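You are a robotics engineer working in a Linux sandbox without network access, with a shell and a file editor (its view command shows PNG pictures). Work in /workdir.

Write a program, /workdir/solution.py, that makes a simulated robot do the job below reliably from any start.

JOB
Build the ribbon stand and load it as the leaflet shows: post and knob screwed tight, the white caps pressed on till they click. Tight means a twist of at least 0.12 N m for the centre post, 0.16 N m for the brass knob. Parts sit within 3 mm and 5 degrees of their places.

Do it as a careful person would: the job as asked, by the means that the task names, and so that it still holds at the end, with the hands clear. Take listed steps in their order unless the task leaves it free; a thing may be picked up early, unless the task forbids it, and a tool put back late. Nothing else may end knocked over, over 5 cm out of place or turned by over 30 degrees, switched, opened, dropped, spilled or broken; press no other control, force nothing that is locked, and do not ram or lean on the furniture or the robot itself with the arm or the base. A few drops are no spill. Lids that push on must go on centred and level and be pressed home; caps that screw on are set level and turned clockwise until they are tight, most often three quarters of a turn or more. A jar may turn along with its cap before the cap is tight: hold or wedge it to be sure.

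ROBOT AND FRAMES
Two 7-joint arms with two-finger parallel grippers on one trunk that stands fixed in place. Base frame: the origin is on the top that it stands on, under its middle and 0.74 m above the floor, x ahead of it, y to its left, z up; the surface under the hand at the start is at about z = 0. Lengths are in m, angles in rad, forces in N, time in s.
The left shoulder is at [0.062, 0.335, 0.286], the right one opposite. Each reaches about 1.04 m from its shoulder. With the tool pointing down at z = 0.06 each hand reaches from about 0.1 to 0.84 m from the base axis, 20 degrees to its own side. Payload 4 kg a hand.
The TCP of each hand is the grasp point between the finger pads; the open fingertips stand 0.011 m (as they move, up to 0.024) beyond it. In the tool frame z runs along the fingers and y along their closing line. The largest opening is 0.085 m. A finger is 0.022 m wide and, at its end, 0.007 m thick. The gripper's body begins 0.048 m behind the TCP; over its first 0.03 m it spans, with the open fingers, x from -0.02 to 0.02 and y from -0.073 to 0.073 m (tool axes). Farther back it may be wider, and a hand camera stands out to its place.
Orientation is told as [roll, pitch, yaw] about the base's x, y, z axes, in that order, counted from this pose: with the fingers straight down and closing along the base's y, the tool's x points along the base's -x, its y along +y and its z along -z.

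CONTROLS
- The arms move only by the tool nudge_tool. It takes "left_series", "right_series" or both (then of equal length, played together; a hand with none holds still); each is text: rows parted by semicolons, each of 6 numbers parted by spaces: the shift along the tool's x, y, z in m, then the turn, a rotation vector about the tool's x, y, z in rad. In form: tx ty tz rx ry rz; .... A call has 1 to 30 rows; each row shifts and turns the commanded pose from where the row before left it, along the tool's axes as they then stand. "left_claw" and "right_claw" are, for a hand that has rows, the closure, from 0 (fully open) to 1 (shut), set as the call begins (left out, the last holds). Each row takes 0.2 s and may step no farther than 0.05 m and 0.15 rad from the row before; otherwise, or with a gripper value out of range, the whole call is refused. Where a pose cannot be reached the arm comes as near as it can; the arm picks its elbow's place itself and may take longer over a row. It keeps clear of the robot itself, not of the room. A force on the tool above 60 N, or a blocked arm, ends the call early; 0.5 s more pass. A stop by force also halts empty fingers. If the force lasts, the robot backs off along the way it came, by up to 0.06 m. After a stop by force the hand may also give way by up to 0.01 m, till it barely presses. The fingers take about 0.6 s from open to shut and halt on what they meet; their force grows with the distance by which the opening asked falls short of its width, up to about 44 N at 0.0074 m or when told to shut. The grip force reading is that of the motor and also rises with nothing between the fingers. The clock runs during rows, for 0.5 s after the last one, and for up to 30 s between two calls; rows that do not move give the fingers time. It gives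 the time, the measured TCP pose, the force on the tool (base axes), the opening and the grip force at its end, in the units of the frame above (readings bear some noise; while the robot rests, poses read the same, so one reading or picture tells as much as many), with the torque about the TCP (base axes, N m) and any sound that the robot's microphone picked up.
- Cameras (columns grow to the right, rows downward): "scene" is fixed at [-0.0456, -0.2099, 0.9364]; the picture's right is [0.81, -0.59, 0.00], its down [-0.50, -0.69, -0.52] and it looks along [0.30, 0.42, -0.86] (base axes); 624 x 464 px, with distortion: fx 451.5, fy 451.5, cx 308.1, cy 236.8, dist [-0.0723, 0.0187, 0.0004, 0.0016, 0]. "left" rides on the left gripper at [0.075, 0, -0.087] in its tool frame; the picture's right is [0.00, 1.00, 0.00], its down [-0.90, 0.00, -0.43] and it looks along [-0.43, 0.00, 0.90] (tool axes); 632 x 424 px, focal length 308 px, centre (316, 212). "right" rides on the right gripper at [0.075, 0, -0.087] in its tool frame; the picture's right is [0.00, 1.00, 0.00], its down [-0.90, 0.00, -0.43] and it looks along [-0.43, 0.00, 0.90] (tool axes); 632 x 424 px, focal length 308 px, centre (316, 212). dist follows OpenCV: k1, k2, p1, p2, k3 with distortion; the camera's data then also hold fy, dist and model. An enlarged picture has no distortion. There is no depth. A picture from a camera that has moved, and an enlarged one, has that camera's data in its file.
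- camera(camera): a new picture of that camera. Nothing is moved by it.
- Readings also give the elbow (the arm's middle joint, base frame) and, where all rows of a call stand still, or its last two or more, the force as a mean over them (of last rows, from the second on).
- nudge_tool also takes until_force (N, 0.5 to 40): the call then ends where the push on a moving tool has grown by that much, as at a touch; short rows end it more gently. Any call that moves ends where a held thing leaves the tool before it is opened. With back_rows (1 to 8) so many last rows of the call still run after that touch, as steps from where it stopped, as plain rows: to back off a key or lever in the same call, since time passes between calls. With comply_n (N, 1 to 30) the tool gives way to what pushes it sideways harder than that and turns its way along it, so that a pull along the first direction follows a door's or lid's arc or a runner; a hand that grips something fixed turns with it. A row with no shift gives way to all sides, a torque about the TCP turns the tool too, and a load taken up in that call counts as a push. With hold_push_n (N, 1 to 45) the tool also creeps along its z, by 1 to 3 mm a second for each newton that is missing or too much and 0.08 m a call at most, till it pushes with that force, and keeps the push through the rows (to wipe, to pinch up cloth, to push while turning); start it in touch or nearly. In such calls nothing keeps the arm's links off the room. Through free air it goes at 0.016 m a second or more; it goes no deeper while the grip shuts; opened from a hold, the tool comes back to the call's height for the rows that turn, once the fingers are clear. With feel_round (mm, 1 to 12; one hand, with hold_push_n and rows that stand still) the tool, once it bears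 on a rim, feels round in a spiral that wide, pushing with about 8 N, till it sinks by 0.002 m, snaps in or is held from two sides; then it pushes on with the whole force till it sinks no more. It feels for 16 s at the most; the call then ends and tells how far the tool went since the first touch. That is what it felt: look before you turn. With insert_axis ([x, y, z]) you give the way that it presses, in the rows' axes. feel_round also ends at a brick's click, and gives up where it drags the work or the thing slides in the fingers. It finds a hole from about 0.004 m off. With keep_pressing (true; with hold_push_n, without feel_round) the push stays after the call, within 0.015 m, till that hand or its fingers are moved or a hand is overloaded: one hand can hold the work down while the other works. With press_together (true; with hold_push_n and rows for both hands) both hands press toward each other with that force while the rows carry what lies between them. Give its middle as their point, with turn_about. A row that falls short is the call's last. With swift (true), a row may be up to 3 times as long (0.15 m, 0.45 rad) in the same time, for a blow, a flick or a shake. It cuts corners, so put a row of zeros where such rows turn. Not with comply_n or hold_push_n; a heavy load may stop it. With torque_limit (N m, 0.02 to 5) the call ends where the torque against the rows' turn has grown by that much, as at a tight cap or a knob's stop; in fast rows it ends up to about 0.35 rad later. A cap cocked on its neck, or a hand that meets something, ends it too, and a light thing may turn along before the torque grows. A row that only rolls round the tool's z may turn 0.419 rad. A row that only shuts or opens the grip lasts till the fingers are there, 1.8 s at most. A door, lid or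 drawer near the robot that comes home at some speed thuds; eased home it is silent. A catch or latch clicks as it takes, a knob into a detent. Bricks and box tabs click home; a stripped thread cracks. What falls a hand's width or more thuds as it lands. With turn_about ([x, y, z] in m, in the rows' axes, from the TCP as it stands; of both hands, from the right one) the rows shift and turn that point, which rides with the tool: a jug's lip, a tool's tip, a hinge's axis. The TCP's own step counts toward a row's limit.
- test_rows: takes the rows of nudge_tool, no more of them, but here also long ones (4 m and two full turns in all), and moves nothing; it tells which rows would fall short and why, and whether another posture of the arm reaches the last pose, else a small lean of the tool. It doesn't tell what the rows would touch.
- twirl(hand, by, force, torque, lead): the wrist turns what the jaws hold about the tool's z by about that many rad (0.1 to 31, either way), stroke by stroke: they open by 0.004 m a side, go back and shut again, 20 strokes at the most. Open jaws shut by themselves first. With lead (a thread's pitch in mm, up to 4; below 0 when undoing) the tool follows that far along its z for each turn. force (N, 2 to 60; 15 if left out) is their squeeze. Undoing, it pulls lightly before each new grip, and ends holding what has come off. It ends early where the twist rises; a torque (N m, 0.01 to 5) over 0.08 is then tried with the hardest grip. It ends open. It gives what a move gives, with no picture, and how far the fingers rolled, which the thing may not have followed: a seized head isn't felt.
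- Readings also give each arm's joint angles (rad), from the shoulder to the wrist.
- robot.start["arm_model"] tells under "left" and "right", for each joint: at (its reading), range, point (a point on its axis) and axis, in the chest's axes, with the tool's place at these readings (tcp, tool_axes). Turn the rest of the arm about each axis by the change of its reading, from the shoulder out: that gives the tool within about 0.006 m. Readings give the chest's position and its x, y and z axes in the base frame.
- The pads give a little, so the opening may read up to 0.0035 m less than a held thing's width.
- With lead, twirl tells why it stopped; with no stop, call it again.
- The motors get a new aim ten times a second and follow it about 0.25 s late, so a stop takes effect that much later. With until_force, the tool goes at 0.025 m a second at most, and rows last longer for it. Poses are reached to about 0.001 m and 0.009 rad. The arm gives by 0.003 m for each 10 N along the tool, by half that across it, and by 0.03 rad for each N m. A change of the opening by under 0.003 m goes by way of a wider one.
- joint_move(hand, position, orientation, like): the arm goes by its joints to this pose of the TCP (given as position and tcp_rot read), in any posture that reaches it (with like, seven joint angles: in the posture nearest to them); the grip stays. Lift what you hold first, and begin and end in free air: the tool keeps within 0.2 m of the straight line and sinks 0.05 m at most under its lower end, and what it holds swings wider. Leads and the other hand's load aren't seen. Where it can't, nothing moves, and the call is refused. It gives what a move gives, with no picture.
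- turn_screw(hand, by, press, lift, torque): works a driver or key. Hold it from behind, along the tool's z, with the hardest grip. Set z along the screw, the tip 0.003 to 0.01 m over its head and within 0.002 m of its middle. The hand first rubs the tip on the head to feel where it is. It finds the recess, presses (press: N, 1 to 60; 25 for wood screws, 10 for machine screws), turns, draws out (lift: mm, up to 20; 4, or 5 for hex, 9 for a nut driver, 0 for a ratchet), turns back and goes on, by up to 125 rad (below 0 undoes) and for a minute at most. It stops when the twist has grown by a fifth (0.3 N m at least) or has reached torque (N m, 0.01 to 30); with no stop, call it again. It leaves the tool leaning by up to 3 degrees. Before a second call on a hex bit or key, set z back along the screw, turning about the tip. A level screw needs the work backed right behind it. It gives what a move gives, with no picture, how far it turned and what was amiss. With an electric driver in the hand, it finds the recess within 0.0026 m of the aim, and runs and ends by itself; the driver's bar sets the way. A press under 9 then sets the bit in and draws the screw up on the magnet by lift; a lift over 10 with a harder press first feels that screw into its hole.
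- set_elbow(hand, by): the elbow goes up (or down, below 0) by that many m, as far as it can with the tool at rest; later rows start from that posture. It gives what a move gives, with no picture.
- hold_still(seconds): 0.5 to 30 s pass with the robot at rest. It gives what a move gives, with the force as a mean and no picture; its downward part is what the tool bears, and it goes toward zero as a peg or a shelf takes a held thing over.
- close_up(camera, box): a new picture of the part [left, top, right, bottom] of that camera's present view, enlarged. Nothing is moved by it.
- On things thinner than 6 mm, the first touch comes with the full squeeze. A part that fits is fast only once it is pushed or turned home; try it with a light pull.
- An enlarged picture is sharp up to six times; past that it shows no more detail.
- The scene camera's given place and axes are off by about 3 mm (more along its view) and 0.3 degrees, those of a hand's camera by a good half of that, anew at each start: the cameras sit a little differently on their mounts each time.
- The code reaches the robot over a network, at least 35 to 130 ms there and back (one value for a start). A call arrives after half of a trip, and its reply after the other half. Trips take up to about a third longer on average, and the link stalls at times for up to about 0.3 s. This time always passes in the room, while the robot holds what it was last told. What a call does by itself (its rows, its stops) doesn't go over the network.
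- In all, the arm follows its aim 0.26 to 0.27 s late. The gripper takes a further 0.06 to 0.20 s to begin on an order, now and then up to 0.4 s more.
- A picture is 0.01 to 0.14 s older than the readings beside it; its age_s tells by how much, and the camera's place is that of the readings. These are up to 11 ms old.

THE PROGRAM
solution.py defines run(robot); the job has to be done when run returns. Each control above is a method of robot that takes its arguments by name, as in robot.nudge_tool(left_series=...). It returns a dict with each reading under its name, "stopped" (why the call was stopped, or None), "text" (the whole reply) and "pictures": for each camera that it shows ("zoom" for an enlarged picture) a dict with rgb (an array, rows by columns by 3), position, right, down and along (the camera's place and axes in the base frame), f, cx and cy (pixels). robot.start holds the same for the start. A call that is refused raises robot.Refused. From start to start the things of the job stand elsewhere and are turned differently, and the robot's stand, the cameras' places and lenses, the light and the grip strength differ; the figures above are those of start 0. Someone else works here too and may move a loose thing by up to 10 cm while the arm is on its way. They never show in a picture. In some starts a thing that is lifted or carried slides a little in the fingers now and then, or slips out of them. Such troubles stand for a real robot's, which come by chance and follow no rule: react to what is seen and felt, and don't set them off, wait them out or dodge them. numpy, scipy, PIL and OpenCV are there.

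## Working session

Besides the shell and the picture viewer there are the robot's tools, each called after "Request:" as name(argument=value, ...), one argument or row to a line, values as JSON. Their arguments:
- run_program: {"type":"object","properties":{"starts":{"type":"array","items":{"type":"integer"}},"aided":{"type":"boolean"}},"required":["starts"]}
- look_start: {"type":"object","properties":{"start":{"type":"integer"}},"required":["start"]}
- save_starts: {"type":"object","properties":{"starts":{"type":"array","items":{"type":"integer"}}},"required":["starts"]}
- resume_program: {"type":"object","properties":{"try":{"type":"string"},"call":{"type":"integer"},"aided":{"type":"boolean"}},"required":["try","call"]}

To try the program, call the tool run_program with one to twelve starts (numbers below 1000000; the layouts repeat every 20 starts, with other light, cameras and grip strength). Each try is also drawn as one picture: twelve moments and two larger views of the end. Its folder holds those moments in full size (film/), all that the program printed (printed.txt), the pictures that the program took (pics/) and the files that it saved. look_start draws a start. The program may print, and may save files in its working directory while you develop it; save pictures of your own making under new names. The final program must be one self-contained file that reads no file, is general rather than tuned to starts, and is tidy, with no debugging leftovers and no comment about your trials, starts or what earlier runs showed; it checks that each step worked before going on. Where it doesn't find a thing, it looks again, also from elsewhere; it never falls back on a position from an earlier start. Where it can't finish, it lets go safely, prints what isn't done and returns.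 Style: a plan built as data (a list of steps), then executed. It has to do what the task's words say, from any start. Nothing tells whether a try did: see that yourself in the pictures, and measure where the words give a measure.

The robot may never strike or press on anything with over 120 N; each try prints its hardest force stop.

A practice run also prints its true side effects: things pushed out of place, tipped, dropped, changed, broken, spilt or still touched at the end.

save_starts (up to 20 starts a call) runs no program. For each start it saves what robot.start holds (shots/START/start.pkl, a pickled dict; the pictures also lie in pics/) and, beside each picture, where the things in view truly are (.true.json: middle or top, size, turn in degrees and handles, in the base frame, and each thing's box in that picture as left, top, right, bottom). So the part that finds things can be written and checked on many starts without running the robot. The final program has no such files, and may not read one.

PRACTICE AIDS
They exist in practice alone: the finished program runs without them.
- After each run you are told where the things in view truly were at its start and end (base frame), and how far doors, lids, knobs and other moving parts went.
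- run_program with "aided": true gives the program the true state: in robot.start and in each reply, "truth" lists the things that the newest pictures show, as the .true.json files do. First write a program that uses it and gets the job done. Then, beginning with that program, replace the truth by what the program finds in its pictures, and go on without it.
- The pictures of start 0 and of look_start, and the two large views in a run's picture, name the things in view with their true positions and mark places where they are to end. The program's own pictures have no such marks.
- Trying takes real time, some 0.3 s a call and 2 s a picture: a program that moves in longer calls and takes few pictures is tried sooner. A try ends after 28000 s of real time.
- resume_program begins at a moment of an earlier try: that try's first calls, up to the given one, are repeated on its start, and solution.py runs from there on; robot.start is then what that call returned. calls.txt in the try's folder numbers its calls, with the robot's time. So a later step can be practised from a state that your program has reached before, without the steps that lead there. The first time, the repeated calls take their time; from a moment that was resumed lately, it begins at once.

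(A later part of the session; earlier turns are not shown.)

Request:
run_program(
  starts=[1000,1002,1004,1007,1009,1011,1012,1013,1015,1016,1018,1019],
  aided=false,
)

```text
start 1000: the program ran to its end; ended at 1714 s after 861 calls; force stops 0; side effects: none; picture: runs/047_start1000/film.png
truly, at the start (base frame, m): stand peg middle [0.42, 0.57, 0.076], turned -90.0 degrees; stand peg middle [0.42, 0.52, 0.076], turned -90.0 degrees; stand peg middle [0.42, 0.47, 0.076], turned -90.0 degrees; ribbon spool middle [0.342, 0.0, 0.02], turned 41.0 degrees; ribbon spool middle [0.413, -0.188, 0.013], turned 110.0 degrees; ribbon spool middle [0.113, 0.113, 0.013], turned -123.0 degrees; tape roll middle [0.351, -0.081, 0.02], turned -26.0 degrees; tape roll middle [0.198, 0.007, 0.02], turned 32.0 degrees; tape roll middle [0.546, -0.036, 0.013], turned 14.0 degrees; twine bobbin middle [0.34, 0.083, 0.02], turned 11.0 degrees; twine bobbin middle [0.428, -0.015, 0.02], turned 34.0 degrees; twine bobbin middle [0.436, 0.096, 0.02], turned -146.0 degrees; top plate middle [0.289, 0.532, 0.027], turned -80.0 degrees; centre post middle [0.42, 0.415, 0.066], turned -90.0 degrees; peg cap middle [0.504, 0.555, 0.01], turned 176.0 degrees; peg cap middle [0.353, 0.419, 0.017], turned -42.0 degrees
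truly, at the end (base frame, m): stand peg middle [0.287, 0.298, 0.076], turned -60.0 degrees; stand peg middle [0.287, 0.202, 0.076], turned -134.0 degrees; ribbon spool middle [0.372, 0.249, 0.046], turned -4.0 degrees; ribbon spool middle [0.372, 0.25, 0.072], turned 110.0 degrees; ribbon spool middle [0.371, 0.25, 0.098], turned -123.0 degrees; tape roll middle [0.287, 0.3, 0.046], turned -11.0 degrees; tape roll middle [0.287, 0.298, 0.072], turned -13.0 degrees; tape roll middle [0.287, 0.298, 0.098], turned -30.0 degrees; twine bobbin middle [0.287, 0.201, 0.046], turned -93.0 degrees; twine bobbin middle [0.288, 0.201, 0.072], turned 33.0 degrees; twine bobbin middle [0.287, 0.202, 0.098], turned -145.0 degrees; top plate middle [0.33, 0.25, 0.121], turned -90.0 degrees; peg cap middle [0.287, 0.298, 0.138], turned 146.0 degrees; peg cap middle [0.287, 0.202, 0.138], turned -12.0 degrees; peg cap middle [0.371, 0.25, 0.138], turned 40.0 degrees; brass knob middle [0.315, 0.25, 0.137], turned 99.0 degrees
The ribbon stand is built and loaded.

start 1002: the program ran to its end; ended at 1528 s after 795 calls; force stops 0; side effects: none; picture: runs/047_start1002/film.png
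truly, at the start (base frame, m): stand peg middle [0.42, 0.27, 0.076], turned -90.0 degrees; stand peg middle [0.42, 0.22, 0.076], turned -90.0 degrees; stand peg middle [0.42, 0.17, 0.076], turned -90.0 degrees; ribbon spool middle [0.349, -0.201, 0.02], turned -80.0 degrees; ribbon spool middle [0.54, -0.275, 0.013], turned -141.0 degrees; ribbon spool middle [0.213, -0.492, 0.013], turned -156.0 degrees; tape roll middle [0.278, -0.317, 0.02], turned -3.0 degrees; tape roll middle [0.405, -0.36, 0.02], turned -25.0 degrees; tape roll middle [0.427, -0.212, 0.02], turned -52.0 degrees; twine bobbin middle [0.309, -0.474, 0.013], turned -40.0 degrees; twine bobbin middle [0.205, -0.314, 0.02], turned -167.0 degrees; twine bobbin middle [0.133, -0.26, 0.013], turned 158.0 degrees; top plate middle [0.289, 0.232, 0.027], turned -80.0 degrees; centre post middle [0.42, 0.115, 0.066], turned -90.0 degrees; peg cap middle [0.2, 0.0, 0.017], turned -89.0 degrees; peg cap middle [0.208, 0.113, 0.017], turned 88.0 degrees
truly, at the end (base frame, m): stand peg middle [0.37, -0.05, 0.076], turned -89.0 degrees; stand peg middle [0.287, -0.001, 0.076], turned -180.0 degrees; stand peg middle [0.286, -0.098, 0.076], turned -120.0 degrees; ribbon spool middle [0.37, -0.05, 0.046], turned -80.0 degrees; ribbon spool middle [0.371, -0.05, 0.072], turned -126.0 degrees; ribbon spool middle [0.37, -0.05, 0.098], turned -156.0 degrees; tape roll middle [0.287, -0.001, 0.046], turned 132.0 degrees; tape roll middle [0.287, -0.002, 0.072], turned 36.0 degrees; tape roll middle [0.287, -0.002, 0.098], turned -23.0 degrees; twine bobbin middle [0.286, -0.098, 0.046], turned 171.0 degrees; twine bobbin middle [0.286, -0.099, 0.072], turned 43.0 degrees; twine bobbin middle [0.286,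 -0.099, 0.098], turned 54.0 degrees; top plate middle [0.328, -0.05, 0.121], turned -90.0 degrees; centre post middle [0.314, -0.05, 0.086], turned -90.0 degrees; peg cap middle [0.287, -0.001, 0.138], turned -104.0 degrees; peg cap middle [0.286, -0.098, 0.138], turned 28.0 degrees
The ribbon stand is built and loaded.

start 1004: the program ran to its end; ended at 1733 s after 900 calls; force stops 0; side effects: none; picture: runs/047_start1004/film.png
truly, at the start (base frame, m): stand peg middle [0.37, 0.32, 0.076], turned -90.0 degrees; stand peg middle [0.37, 0.27, 0.076], turned -90.0 degrees; stand peg middle [0.37, 0.22, 0.076], turned -90.0 degrees; ribbon spool middle [0.081, -0.23, 0.013], turned 118.0 degrees; ribbon spool middle [0.193, -0.329, 0.02], turned -180.0 degrees; ribbon spool middle [0.467, -0.407, 0.013], turned -116.0 degrees; tape roll middle [0.268, -0.402, 0.017], turned -81.0 degrees; tape roll middle [0.181, -0.428, 0.013], turned -151.0 degrees; tape roll middle [0.399, -0.235, 0.02], turned 101.0 degrees; twine bobbin middle [0.131, -0.093, 0.017], turned -177.0 degrees; twine bobbin middle [0.34, -0.328, 0.02], turned 92.0 degrees; twine bobbin middle [0.54, -0.224, 0.013], turned -69.0 degrees; top plate middle [0.239, 0.282, 0.027], turned -80.0 degrees; centre post middle [0.37, 0.165, 0.066], turned -90.0 degrees; peg cap middle [0.452, 0.293, 0.01], turned 132.0 degrees; peg cap middle [0.35, -0.122, 0.017], turned 113.0 degrees
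truly, at the end (base frame, m): stand peg middle [0.321, 0.0, 0.076], turned -89.0 degrees; stand peg middle [0.237, 0.048, 0.076], turned 180.0 degrees; stand peg middle [0.237, -0.048, 0.076], turned -115.0 degrees; ribbon spool middle [0.321, 0.0, 0.046], turned 103.0 degrees; ribbon spool middle [0.321, 0.001, 0.072], turned 165.0 degrees; ribbon spool middle [0.321, 0.001, 0.098], turned -116.0 degrees; tape roll middle [0.237, 0.048, 0.046], turned -96.0 degrees; tape roll middle [0.238, 0.048, 0.072], turned -16.0 degrees; tape roll middle [0.237, 0.048, 0.098], turned 116.0 degrees; twine bobbin middle [0.238, -0.049, 0.046], turned 108.0 degrees; twine bobbin middle [0.237, -0.049, 0.072], turned 152.0 degrees; twine bobbin middle [0.238, -0.049, 0.098], turned -84.0 degrees; top plate middle [0.28, 0.0, 0.121], turned -90.0 degrees; centre post middle [0.265, 0.0, 0.086], turned -90.0 degrees; peg cap middle [0.321, 0.0, 0.138], turned 177.0 degrees; peg cap middle [0.237, -0.048, 0.138], turned -165.0 degrees
The ribbon stand is built and loaded.

start 1007: the program ran to its end; ended at 1988 s after 978 calls; force stops 0; side effects: none; picture: runs/047_start1007/film.png
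truly, at the start (base frame, m): stand peg middle [0.37, 0.52, 0.076], turned -90.0 degrees; stand peg middle [0.37, 0.47, 0.076], turned -90.0 degrees; stand peg middle [0.37, 0.42, 0.076], turned -90.0 degrees; ribbon spool middle [0.129, -0.04, 0.017], turned -179.0 degrees; ribbon spool middle [0.475, -0.178, 0.013], turned 24.0 degrees; ribbon spool middle [0.031, -0.127, 0.013], turned -96.0 degrees; tape roll middle [0.401, 0.014, 0.02], turned -173.0 degrees; tape roll middle [0.191, -0.157, 0.02], turned -70.0 degrees; tape roll middle [0.075, 0.18, 0.013], turned 88.0 degrees; twine bobbin middle [0.129, 0.081, 0.017], turned 149.0 degrees; twine bobbin middle [0.328, -0.154, 0.02], turned -167.0 degrees; twine bobbin middle [0.262, -0.03, 0.02], turned -10.0 degrees; top plate middle [0.239, 0.482, 0.027], turned -80.0 degrees; centre post middle [0.37, 0.365, 0.066], turned -90.0 degrees; peg cap middle [0.397, 0.065, 0.017], turned -167.0 degrees; peg cap middle [0.24, 0.388, 0.017], turned -94.0 degrees
truly, at the end (base frame, m): ribbon spool middle [0.322, 0.201, 0.046], turned -179.0 degrees; ribbon spool middle [0.321, 0.201, 0.072], turned 159.0 degrees; ribbon spool middle [0.321, 0.201, 0.098], turned -97.0 degrees; tape roll middle [0.238, 0.25, 0.046], turned 22.0 degrees; tape roll middle [0.238, 0.248, 0.072], turned -70.0 degrees; tape roll middle [0.237, 0.249, 0.098], turned 104.0 degrees; twine bobbin middle [0.237, 0.152, 0.046], turned 74.0 degrees; twine bobbin middle [0.237, 0.153, 0.072], turned 129.0 degrees; twine bobbin middle [0.238, 0.151, 0.098], turned -10.0 degrees; top plate middle [0.28, 0.201, 0.121], turned -90.0 degrees; centre post middle [0.265, 0.2, 0.086], turned -84.0 degrees; peg cap middle [0.237, 0.249, 0.138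], turned -167.0 degrees; peg cap middle [0.321, 0.2, 0.138], turned -92.0 degrees; peg cap middle [0.237, 0.152, 0.138], turned -180.0 degrees; brass knob middle [0.265, 0.2, 0.137], turned 39.0 degrees; pink t-shirt middle [0.289, -0.375, 0.035], its own corners (two of the hem, then the upper outer ends) [[0.208, -0.371, 0.002], [0.284, -0.352, 0.001], [0.305, -0.473, 0.001], [0.228, -0.302, 0.003]], the middle of its top edge [0.381, -0.428, 0.002], 17% lying open
Setback: the brown post slipped out of the fingers.
Setback: the purple spool is no longer where it was seen.
Setback: the robot refused a move (it found no way there; nothing moved).
The ribbon stand is built and loaded.

start 1009: the program ran to its end; ended at 1700 s after 931 calls; force stops 0; side effects: none; picture: runs/047_start1009/film.png
truly, at the start (base frame, m): stand peg middle [0.42, 0.47, 0.076], turned -90.0 degrees; stand peg middle [0.42, 0.42, 0.076], turned -90.0 degrees; stand peg middle [0.42, 0.37, 0.076], turned -90.0 degrees; ribbon spool middle [0.33, -0.092, 0.02], turned -90.0 degrees; ribbon spool middle [0.443, -0.177, 0.02], turned -139.0 degrees; ribbon spool middle [0.452, 0.171, 0.02], turned -90.0 degrees; tape roll middle [0.216, -0.018, 0.02], turned -99.0 degrees; tape roll middle [0.33, -0.008, 0.02], turned -90.0 degrees; tape roll middle [0.458, -0.273, 0.013], turned -150.0 degrees; twine bobbin middle [0.095, -0.173, 0.013], turned 123.0 degrees; twine bobbin middle [0.35, -0.173, 0.02], turned 13.0 degrees; twine bobbin middle [0.438, -0.038, 0.02], turned -46.0 degrees; top plate middle [0.289, 0.432, 0.027], turned -80.0 degrees; centre post middle [0.42, 0.315, 0.066], turned -90.0 degrees; peg cap middle [0.177, 0.066, 0.01], turned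 87.0 degrees; peg cap middle [0.529, 0.39, 0.01], turned -54.0 degrees
truly, at the end (base frame, m): stand peg middle [0.371, 0.15, 0.076], turned -90.0 degrees; stand peg middle [0.287, 0.199, 0.076], turned 179.0 degrees; ribbon spool middle [0.372, 0.15, 0.046], turned -120.0 degrees; ribbon spool middle [0.371, 0.151, 0.072], turned -139.0 degrees; ribbon spool middle [0.371, 0.151, 0.098], turned -91.0 degrees; tape roll middle [0.287, 0.198, 0.046], turned 6.0 degrees; tape roll middle [0.287, 0.199, 0.072], turned -44.0 degrees; tape roll middle [0.287, 0.198, 0.098], turned -164.0 degrees; twine bobbin middle [0.287, 0.101, 0.046], turned 78.0 degrees; twine bobbin middle [0.287, 0.102, 0.072], turned 28.0 degrees; twine bobbin middle [0.288, 0.101, 0.098], turned -46.0 degrees; top plate middle [0.328, 0.15, 0.121], turned -90.0 degrees; centre post middle [0.315, 0.15, 0.086], turned -89.0 degrees; peg cap middle [0.287, 0.199, 0.138], turned -78.0 degrees; peg cap middle [0.287, 0.102, 0.138], turned -53.0 degrees; peg cap middle [0.371, 0.15, 0.138], turned -101.0 degrees
The ribbon stand is built and loaded.

start 1011: the program ran to its end; ended at 1652 s after 858 calls; force stops 0; side effects: none; picture: runs/047_start1011/film.png
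truly, at the start (base frame, m): stand peg middle [0.42, 0.47, 0.076], turned -90.0 degrees; stand peg middle [0.42, 0.42, 0.076], turned -90.0 degrees; stand peg middle [0.42, 0.37, 0.076], turned -90.0 degrees; ribbon spool middle [0.168, -0.025, 0.013], turned -177.0 degrees; ribbon spool middle [0.345, -0.247, 0.017], turned 3.0 degrees; ribbon spool middle [0.244, -0.008, 0.02], turned -90.0 degrees; tape roll middle [0.343, -0.078, 0.02], turned -163.0 degrees; tape roll middle [0.409, -0.161, 0.02], turned 116.0 degrees; tape roll middle [0.328, -0.158, 0.02], turned 54.0 degrees; twine bobbin middle [0.117, 0.084, 0.013], turned -6.0 degrees; twine bobbin middle [0.569, -0.148, 0.013], turned -127.0 degrees; top plate middle [0.289, 0.432, 0.027], turned -80.0 degrees; centre post middle [0.42, 0.315, 0.066], turned -90.0 degrees; peg cap middle [0.524, 0.456, 0.01], turned 26.0 degrees; peg cap middle [0.457, 0.204, 0.017], turned -150.0 degrees; brass knob middle [0.279, 0.308, 0.019], turned 162.0 degrees
truly, at the end (base frame, m): stand peg middle [0.371, 0.15, 0.076], turned -90.0 degrees; stand peg middle [0.287, 0.199, 0.076], turned 167.0 degrees; ribbon spool middle [0.371, 0.15, 0.046], turned -178.0 degrees; ribbon spool middle [0.371, 0.15, 0.072], turned -42.0 degrees; ribbon spool middle [0.372, 0.151, 0.098], turned -16.0 degrees; tape roll middle [0.287, 0.198, 0.046], turned -132.0 degrees; tape roll middle [0.288, 0.199, 0.072], turned 131.0 degrees; tape roll middle [0.287, 0.199, 0.098], turned 99.0 degrees; twine bobbin middle [0.288, 0.102, 0.046], turned 30.0 degrees; twine bobbin middle [0.287, 0.102, 0.072], turned -81.0 degrees; twine bobbin middle [0.288, 0.102, 0.098], turned -127.0 degrees; top plate middle [0.329, 0.15, 0.121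], turned -90.0 degrees; centre post middle [0.315, 0.15, 0.086], turned -90.0 degrees; peg cap middle [0.371, 0.15, 0.138], turned -131.0 degrees; peg cap middle [0.287, 0.199, 0.138], turned -4.0 degrees; peg cap middle [0.287, 0.102, 0.138], turned -149.0 degrees
Setback: the green bobbin is no longer where it was seen.
The ribbon stand is built and loaded.

start 1012: the program ran to its end; ended at 1820 s after 880 calls; force stops 0; side effects: none; picture: runs/047_start1012/film.png
truly, at the start (base frame, m): stand peg middle [0.42, 0.57, 0.076], turned -90.0 degrees; stand peg middle [0.42, 0.52, 0.076], turned -90.0 degrees; stand peg middle [0.42, 0.47, 0.076], turned -90.0 degrees; ribbon spool middle [0.172, 0.084, 0.017], turned -88.0 degrees; ribbon spool middle [0.184, -0.112, 0.018], turned 26.0 degrees; ribbon spool middle [0.139, 0.166, 0.013], turned -120.0 degrees; tape roll middle [0.41, 0.097, 0.02], turned 163.0 degrees; tape roll middle [0.297, 0.045, 0.02], turned -50.0 degrees; tape roll middle [0.209, -0.011, 0.02], turned 48.0 degrees; twine bobbin middle [0.369, -0.197, 0.013], turned -91.0 degrees; twine bobbin middle [0.552, -0.082, 0.013], turned 44.0 degrees; twine bobbin middle [0.498, -0.19, 0.013], turned 113.0 degrees; top plate middle [0.289, 0.532, 0.027], turned -80.0 degrees; centre post middle [0.42, 0.415, 0.066], turned -90.0 degrees; peg cap middle [0.541, 0.548, 0.01], turned 114.0 degrees; peg cap middle [0.23, 0.11, 0.017], turned 3.0 degrees
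truly, at the end (base frame, m): stand peg middle [0.287, 0.299, 0.076], turned -57.0 degrees; stand peg middle [0.287, 0.202, 0.076], turned -135.0 degrees; ribbon spool middle [0.372, 0.25, 0.046], turned -117.0 degrees; ribbon spool middle [0.371, 0.251, 0.072], turned 26.0 degrees; ribbon spool middle [0.371, 0.251, 0.098], turned -120.0 degrees; tape roll middle [0.287, 0.299, 0.046], turned 57.0 degrees; tape roll middle [0.287, 0.299, 0.072], turned -140.0 degrees; tape roll middle [0.288, 0.299, 0.098], turned 3.0 degrees; twine bobbin middle [0.287, 0.201, 0.046], turned 45.0 degrees; twine bobbin middle [0.287, 0.202, 0.072], turned 44.0 degrees; twine bobbin middle [0.288, 0.202, 0.098], turned 172.0 degrees; top plate middle [0.329, 0.25, 0.121], turned -90.0 degrees; centre post middle [0.315, 0.25, 0.086], turned -90.0 degrees; peg cap middle [0.287, 0.299, 0.138], turned 85.0 degrees; peg cap middle [0.371, 0.25, 0.138], turned -52.0 degrees; peg cap middle [0.287, 0.202, 0.138], turned 30.0 degrees
The ribbon stand is built and loaded.

start 1013: the program ran to its end; ended at 1686 s after 814 calls; force stops 0; side effects: none; picture: runs/047_start1013/film.png
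truly, at the start (base frame, m): stand peg middle [0.42, 0.27, 0.076], turned -90.0 degrees; stand peg middle [0.42, 0.22, 0.076], turned -90.0 degrees; stand peg middle [0.42, 0.17, 0.076], turned -90.0 degrees; ribbon spool middle [0.473, -0.49, 0.013], turned 83.0 degrees; ribbon spool middle [0.182, -0.367, 0.018], turned -78.0 degrees; ribbon spool middle [0.114, -0.183, 0.013], turned -90.0 degrees; tape roll middle [0.547, -0.284, 0.013], turned -80.0 degrees; tape roll middle [0.388, -0.308, 0.02], turned -177.0 degrees; tape roll middle [0.428, -0.219, 0.02], turned 12.0 degrees; twine bobbin middle [0.273, -0.475, 0.013], turned 72.0 degrees; twine bobbin middle [0.182, -0.291, 0.017], turned 151.0 degrees; twine bobbin middle [0.434, -0.375, 0.02], turned 113.0 degrees; top plate middle [0.289, 0.232, 0.027], turned -80.0 degrees; centre post middle [0.42, 0.115, 0.066], turned -90.0 degrees; peg cap middle [0.304, 0.104, 0.017], turned 37.0 degrees; peg cap middle [0.185, 0.027, 0.01], turned -172.0 degrees
truly, at the end (base frame, m): stand peg middle [0.371, -0.05, 0.076], turned -90.0 degrees; stand peg middle [0.287, -0.002, 0.076], turned -180.0 degrees; stand peg middle [0.287, -0.099, 0.076], turned -120.0 degrees; ribbon spool middle [0.371, -0.05, 0.046], turned 83.0 degrees; ribbon spool middle [0.371, -0.05, 0.072], turned -77.0 degrees; ribbon spool middle [0.371, -0.05, 0.098], turned -90.0 degrees; tape roll middle [0.287, -0.002, 0.046], turned 55.0 degrees; tape roll middle [0.287, 0.0, 0.072], turned -163.0 degrees; tape roll middle [0.286, -0.002, 0.098], turned 26.0 degrees; twine bobbin middle [0.287, -0.099, 0.046], turned -78.0 degrees; twine bobbin middle [0.287, -0.098, 0.072], turned 46.0 degrees; twine bobbin middle [0.287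, -0.098, 0.098], turned 113.0 degrees; top plate middle [0.33, -0.051, 0.121], turned -90.0 degrees; centre post middle [0.315, -0.05, 0.086], turned -90.0 degrees; peg cap middle [0.287, -0.099, 0.138], turned 67.0 degrees; peg cap middle [0.287, -0.002, 0.138], turned -112.0 degrees
The ribbon stand is built and loaded.

start 1015: the program ran to its end; ended at 2218 s after 1059 calls; force stops 0; side effects: none; picture: runs/047_start1015/film.png
truly, at the start (base frame, m): stand peg middle [0.42, 0.37, 0.076], turned -90.0 degrees; stand peg middle [0.42, 0.32, 0.076], turned -90.0 degrees; stand peg middle [0.42, 0.27, 0.076], turned -90.0 degrees; ribbon spool middle [0.413, -0.13, 0.02], turned -81.0 degrees; ribbon spool middle [0.414, -0.312, 0.02], turned -168.0 degrees; ribbon spool middle [0.487, -0.234, 0.017], turned -108.0 degrees; tape roll middle [0.185, -0.288, 0.018], turned 133.0 degrees; tape roll middle [0.313, -0.152, 0.02], turned -60.0 degrees; tape roll middle [0.277, -0.386, 0.013], turned 142.0 degrees; twine bobbin middle [0.066, -0.15, 0.013], turned 66.0 degrees; twine bobbin middle [0.176, 0.081, 0.017], turned -154.0 degrees; twine bobbin middle [0.232, -0.095, 0.02], turned 72.0 degrees; top plate middle [0.289, 0.332, 0.027], turned -80.0 degrees; centre post middle [0.42, 0.215, 0.066], turned -90.0 degrees; peg cap middle [0.391, 0.482, 0.01], turned 141.0 degrees; peg cap middle [0.198, 0.217, 0.017], turned 81.0 degrees
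truly, at the end (base frame, m): stand peg middle [0.287, 0.001, 0.076], turned -104.0 degrees; stand peg middle [0.287, 0.099, 0.076], turned -90.0 degrees; ribbon spool middle [0.371, 0.05, 0.046], turned -81.0 degrees; ribbon spool middle [0.371, 0.05, 0.072], turned 162.0 degrees; ribbon spool middle [0.371, 0.051, 0.098], turned -108.0 degrees; tape roll middle [0.287, 0.099, 0.046], turned -148.0 degrees; tape roll middle [0.287, 0.098, 0.072], turned -60.0 degrees; tape roll middle [0.286, 0.099, 0.098], turned 120.0 degrees; twine bobbin middle [0.286, 0.002, 0.046], turned 69.0 degrees; twine bobbin middle [0.287, 0.001, 0.072], turned 145.0 degrees; twine bobbin middle [0.288, 0.002, 0.098], turned 72.0 degrees; top plate middle [0.308, 0.062, 0.121], turned 30.0 degrees; centre post middle [0.315, 0.05, 0.086], turned -120.0 degrees; peg cap middle [0.287, 0.001, 0.138], turned -122.0 degrees; peg cap middle [0.287, 0.099, 0.138], turned 82.0 degrees; peg cap middle [0.371, 0.05, 0.138], turned -145.0 degrees
Setback: the green bobbin is no longer where it was seen.
Setback: the brown plate does not go onto its seat.
Setback: the brown plate slipped out of the fingers.
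The ribbon stand is built and loaded.

start 1016: the program ran to its end; ended at 1687 s after 882 calls; force stops 0; side effects: none; picture: runs/047_start1016/film.png
truly, at the start (base frame, m): stand peg middle [0.42, 0.57, 0.076], turned -90.0 degrees; stand peg middle [0.42, 0.52, 0.076], turned -90.0 degrees; stand peg middle [0.42, 0.47, 0.076], turned -90.0 degrees; ribbon spool middle [0.332, -0.147, 0.017], turned -9.0 degrees; ribbon spool middle [0.452, 0.078, 0.02], turned 170.0 degrees; ribbon spool middle [0.357, -0.056, 0.02], turned -45.0 degrees; tape roll middle [0.543, -0.105, 0.013], turned 48.0 degrees; tape roll middle [0.538, -0.022, 0.013], turned -119.0 degrees; tape roll middle [0.319, 0.101, 0.02], turned 25.0 degrees; twine bobbin middle [0.167, 0.079, 0.013], turned -142.0 degrees; twine bobbin middle [0.174, 0.171, 0.013], turned 51.0 degrees; top plate middle [0.289, 0.532, 0.027], turned -80.0 degrees; centre post middle [0.42, 0.415, 0.066], turned -90.0 degrees; peg cap middle [0.448, 0.64, 0.013], turned -149.0 degrees; peg cap middle [0.182, 0.312, 0.01], turned 118.0 degrees; peg cap middle [0.494, 0.592, 0.01], turned -55.0 degrees
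truly, at the end (base frame, m): stand peg middle [0.371, 0.25, 0.076], turned -76.0 degrees; stand peg middle [0.287, 0.299, 0.076], turned -90.0 degrees; ribbon spool middle [0.373, 0.25, 0.046], turned -40.0 degrees; ribbon spool middle [0.372, 0.25, 0.072], turned 170.0 degrees; ribbon spool middle [0.371, 0.25, 0.098], turned -105.0 degrees; tape roll middle [0.288, 0.299, 0.046], turned -56.0 degrees; tape roll middle [0.287, 0.299, 0.072], turned -180.0 degrees; tape roll middle [0.288, 0.298, 0.098], turned 55.0 degrees; twine bobbin middle [0.287, 0.203, 0.046], turned -40.0 degrees; twine bobbin middle [0.288, 0.202, 0.072], turned 142.0 degrees; twine bobbin middle [0.287, 0.201, 0.098], turned 81.0 degrees; top plate middle [0.329, 0.25, 0.121], turned -91.0 degrees; centre post middle [0.315, 0.25, 0.086], turned -120.0 degrees; peg cap middle [0.287, 0.202, 0.138], turned -157.0 degrees; peg cap middle [0.371, 0.25, 0.138], turned 118.0 degrees; peg cap middle [0.287, 0.299, 0.138], turned -70.0 degrees
Setback: the blue tape is no longer where it was seen.
The ribbon stand is built and loaded.

start 1018: the program ran to its end; ended at 1670 s after 826 calls; force stops 0; side effects: none; picture: runs/047_start1018/film.png
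truly, at the start (base frame, m): stand peg middle [0.42, 0.57, 0.076], turned -90.0 degrees; stand peg middle [0.42, 0.52, 0.076], turned -90.0 degrees; stand peg middle [0.42, 0.47, 0.076], turned -90.0 degrees; ribbon spool middle [0.259, -0.006, 0.02], turned 119.0 degrees; ribbon spool middle [0.433, -0.179, 0.013], turned 77.0 degrees; ribbon spool middle [0.378, 0.105, 0.02], turned -87.0 degrees; tape roll middle [0.152, -0.094, 0.013], turned -122.0 degrees; tape roll middle [0.056, 0.108, 0.013], turned -135.0 degrees; tape roll middle [0.454, 0.306, 0.02], turned -14.0 degrees; twine bobbin middle [0.135, 0.074, 0.013], turned -80.0 degrees; twine bobbin middle [0.334, -0.116, 0.02], turned -67.0 degrees; top plate middle [0.289, 0.532, 0.027], turned -80.0 degrees; centre post middle [0.42, 0.415, 0.066], turned -90.0 degrees; peg cap middle [0.447, 0.224, 0.017], turned 43.0 degrees; peg cap middle [0.444, 0.672, 0.01], turned 8.0 degrees; brass knob middle [0.301, 0.648, 0.012], turned 49.0 degrees
truly, at the end (base frame, m): stand peg middle [0.371, 0.25, 0.076], turned -136.0 degrees; stand peg middle [0.287, 0.299, 0.076], turned -57.0 degrees; ribbon spool middle [0.371, 0.25, 0.046], turned 88.0 degrees; ribbon spool middle [0.371, 0.251, 0.072], turned 47.0 degrees; ribbon spool middle [0.371, 0.251, 0.098], turned -87.0 degrees; tape roll middle [0.288, 0.299, 0.046], turned -63.0 degrees; tape roll middle [0.287, 0.299, 0.072], turned -61.0 degrees; tape roll middle [0.287, 0.299, 0.098], turned -72.0 degrees; twine bobbin middle [0.287, 0.202, 0.046], turned 175.0 degrees; twine bobbin middle [0.287, 0.202, 0.072], turned 159.0 degrees; twine bobbin middle [0.288, 0.202, 0.098], turned -51.0 degrees; top plate middle [0.329, 0.25, 0.121],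 turned -90.0 degrees; centre post middle [0.315, 0.25, 0.086], turned -90.0 degrees; peg cap middle [0.287, 0.202, 0.138], turned 28.0 degrees; peg cap middle [0.371, 0.25, 0.138], turned 125.0 degrees; peg cap middle [0.287, 0.299, 0.138], turned 8.0 degrees
The ribbon stand is built and loaded.

start 1019: the program ran to its end; ended at 1797 s after 931 calls; force stops 0; side effects: none; picture: runs/047_start1019/film.png
truly, at the start (base frame, m): stand peg middle [0.42, 0.57, 0.076], turned -90.0 degrees; stand peg middle [0.42, 0.52, 0.076], turned -90.0 degrees; stand peg middle [0.42, 0.47, 0.076], turned -90.0 degrees; ribbon spool middle [0.175, 0.072, 0.017], turned -164.0 degrees; ribbon spool middle [0.416, -0.076, 0.02], turned -90.0 degrees; ribbon spool middle [0.242, -0.1, 0.02], turned -38.0 degrees; tape roll middle [0.343, 0.082, 0.02], turned 27.0 degrees; tape roll middle [0.17, 0.322, 0.016], turned 1.0 degrees; tape roll middle [0.474, -0.18, 0.013], turned 140.0 degrees; twine bobbin middle [0.457, 0.046, 0.02], turned 58.0 degrees; twine bobbin middle [0.33, -0.093, 0.02], turned 139.0 degrees; twine bobbin middle [0.507, -0.09, 0.013], turned 98.0 degrees; top plate middle [0.289, 0.532, 0.027], turned -80.0 degrees; centre post middle [0.42, 0.415, 0.066], turned -90.0 degrees; peg cap middle [0.514, 0.345, 0.01], turned 42.0 degrees; peg cap middle [0.498, 0.277, 0.01], turned 178.0 degrees
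truly, at the end (base frame, m): stand peg middle [0.371, 0.25, 0.076], turned -75.0 degrees; ribbon spool middle [0.371, 0.25, 0.046], turned -164.0 degrees; ribbon spool middle [0.372, 0.251, 0.072], turned -105.0 degrees; ribbon spool middle [0.371, 0.25, 0.098], turned -38.0 degrees; tape roll middle [0.287, 0.3, 0.046], turned 147.0 degrees; tape roll middle [0.288, 0.299, 0.072], turned 41.0 degrees; tape roll middle [0.288, 0.298, 0.098], turned 141.0 degrees; twine bobbin middle [0.286, 0.201, 0.046], turned 13.0 degrees; twine bobbin middle [0.288, 0.202, 0.072], turned 169.0 degrees; twine bobbin middle [0.288, 0.202, 0.098], turned 98.0 degrees; top plate middle [0.33, 0.25, 0.121], turned -90.0 degrees; centre post middle [0.315, 0.25, 0.086], turned -120.0 degrees; peg cap middle [0.287, 0.299, 0.138], turned -43.0 degrees; peg cap middle [0.371, 0.25, 0.138], turned 108.0 degrees; peg cap middle [0.287, 0.202, 0.138], turned 32.0 degrees; brass knob middle [0.315, 0.25, 0.137], turned -166.0 degrees
The ribbon stand is built and loaded.
```

```bash
cd /workdir && cat dev/ends.py && python dev/ends.py 047; ls runs/047_start1007 runs/047_start1007/film; for s in 1000 1002 1004 1007 1009 1011 1012 1013 1015 1016 1018 1019; do echo == $s; grep -i -c click runs/047_start$s/calls.txt; done; head -5 runs/047_start1007/calls.txt
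```

```text
import sys,glob,cv2,numpy as np
sys.path.insert(0,'/workdir/dev')
from util import tile
ims=[]
for d in sorted(glob.glob('/workdir/runs/%03d_*'%int(sys.argv[1]))):
    F=sorted(glob.glob(d+'/pics/*zoom.png'),key=lambda f:int(f.split('/')[-1].split('_')[0]))
    im=cv2.imread(F[-4]); im=cv2.resize(im,None,fx=380/im.shape[1],fy=380/im.shape[1],interpolation=cv2.INTER_AREA); im=(255*(im/255)**0.75).astype(np.uint8)
    cv2.putText(im,d[-3:],(3,16),0,0.6,(0,255,255),2); ims.append(im[...,::-1])
tile(ims,4)
runs/047_start1007:
calls.txt
film
film.png
pics
printed.txt
solution.py

runs/047_start1007/film:
00_0s.png
01_40s.png
02_102s.png
03_178s.png
04_251s.png
05_443s.png
06_725s.png
07_992s.png
08_1222s.png
09_1431s.png
10_1793s.png
11_1988s.png
== 1000
0
== 1002
0
== 1004
0
== 1007
0
== 1009
0
== 1011
0
== 1012
0
== 1013
0
== 1015
0
== 1016
0
== 1018
0
== 1019
0
1 6.0 s joint_move
2 7.1 s hold_still
3 7.1 s camera
4 9.3 s joint_move
5 10.5 s hold_still
```

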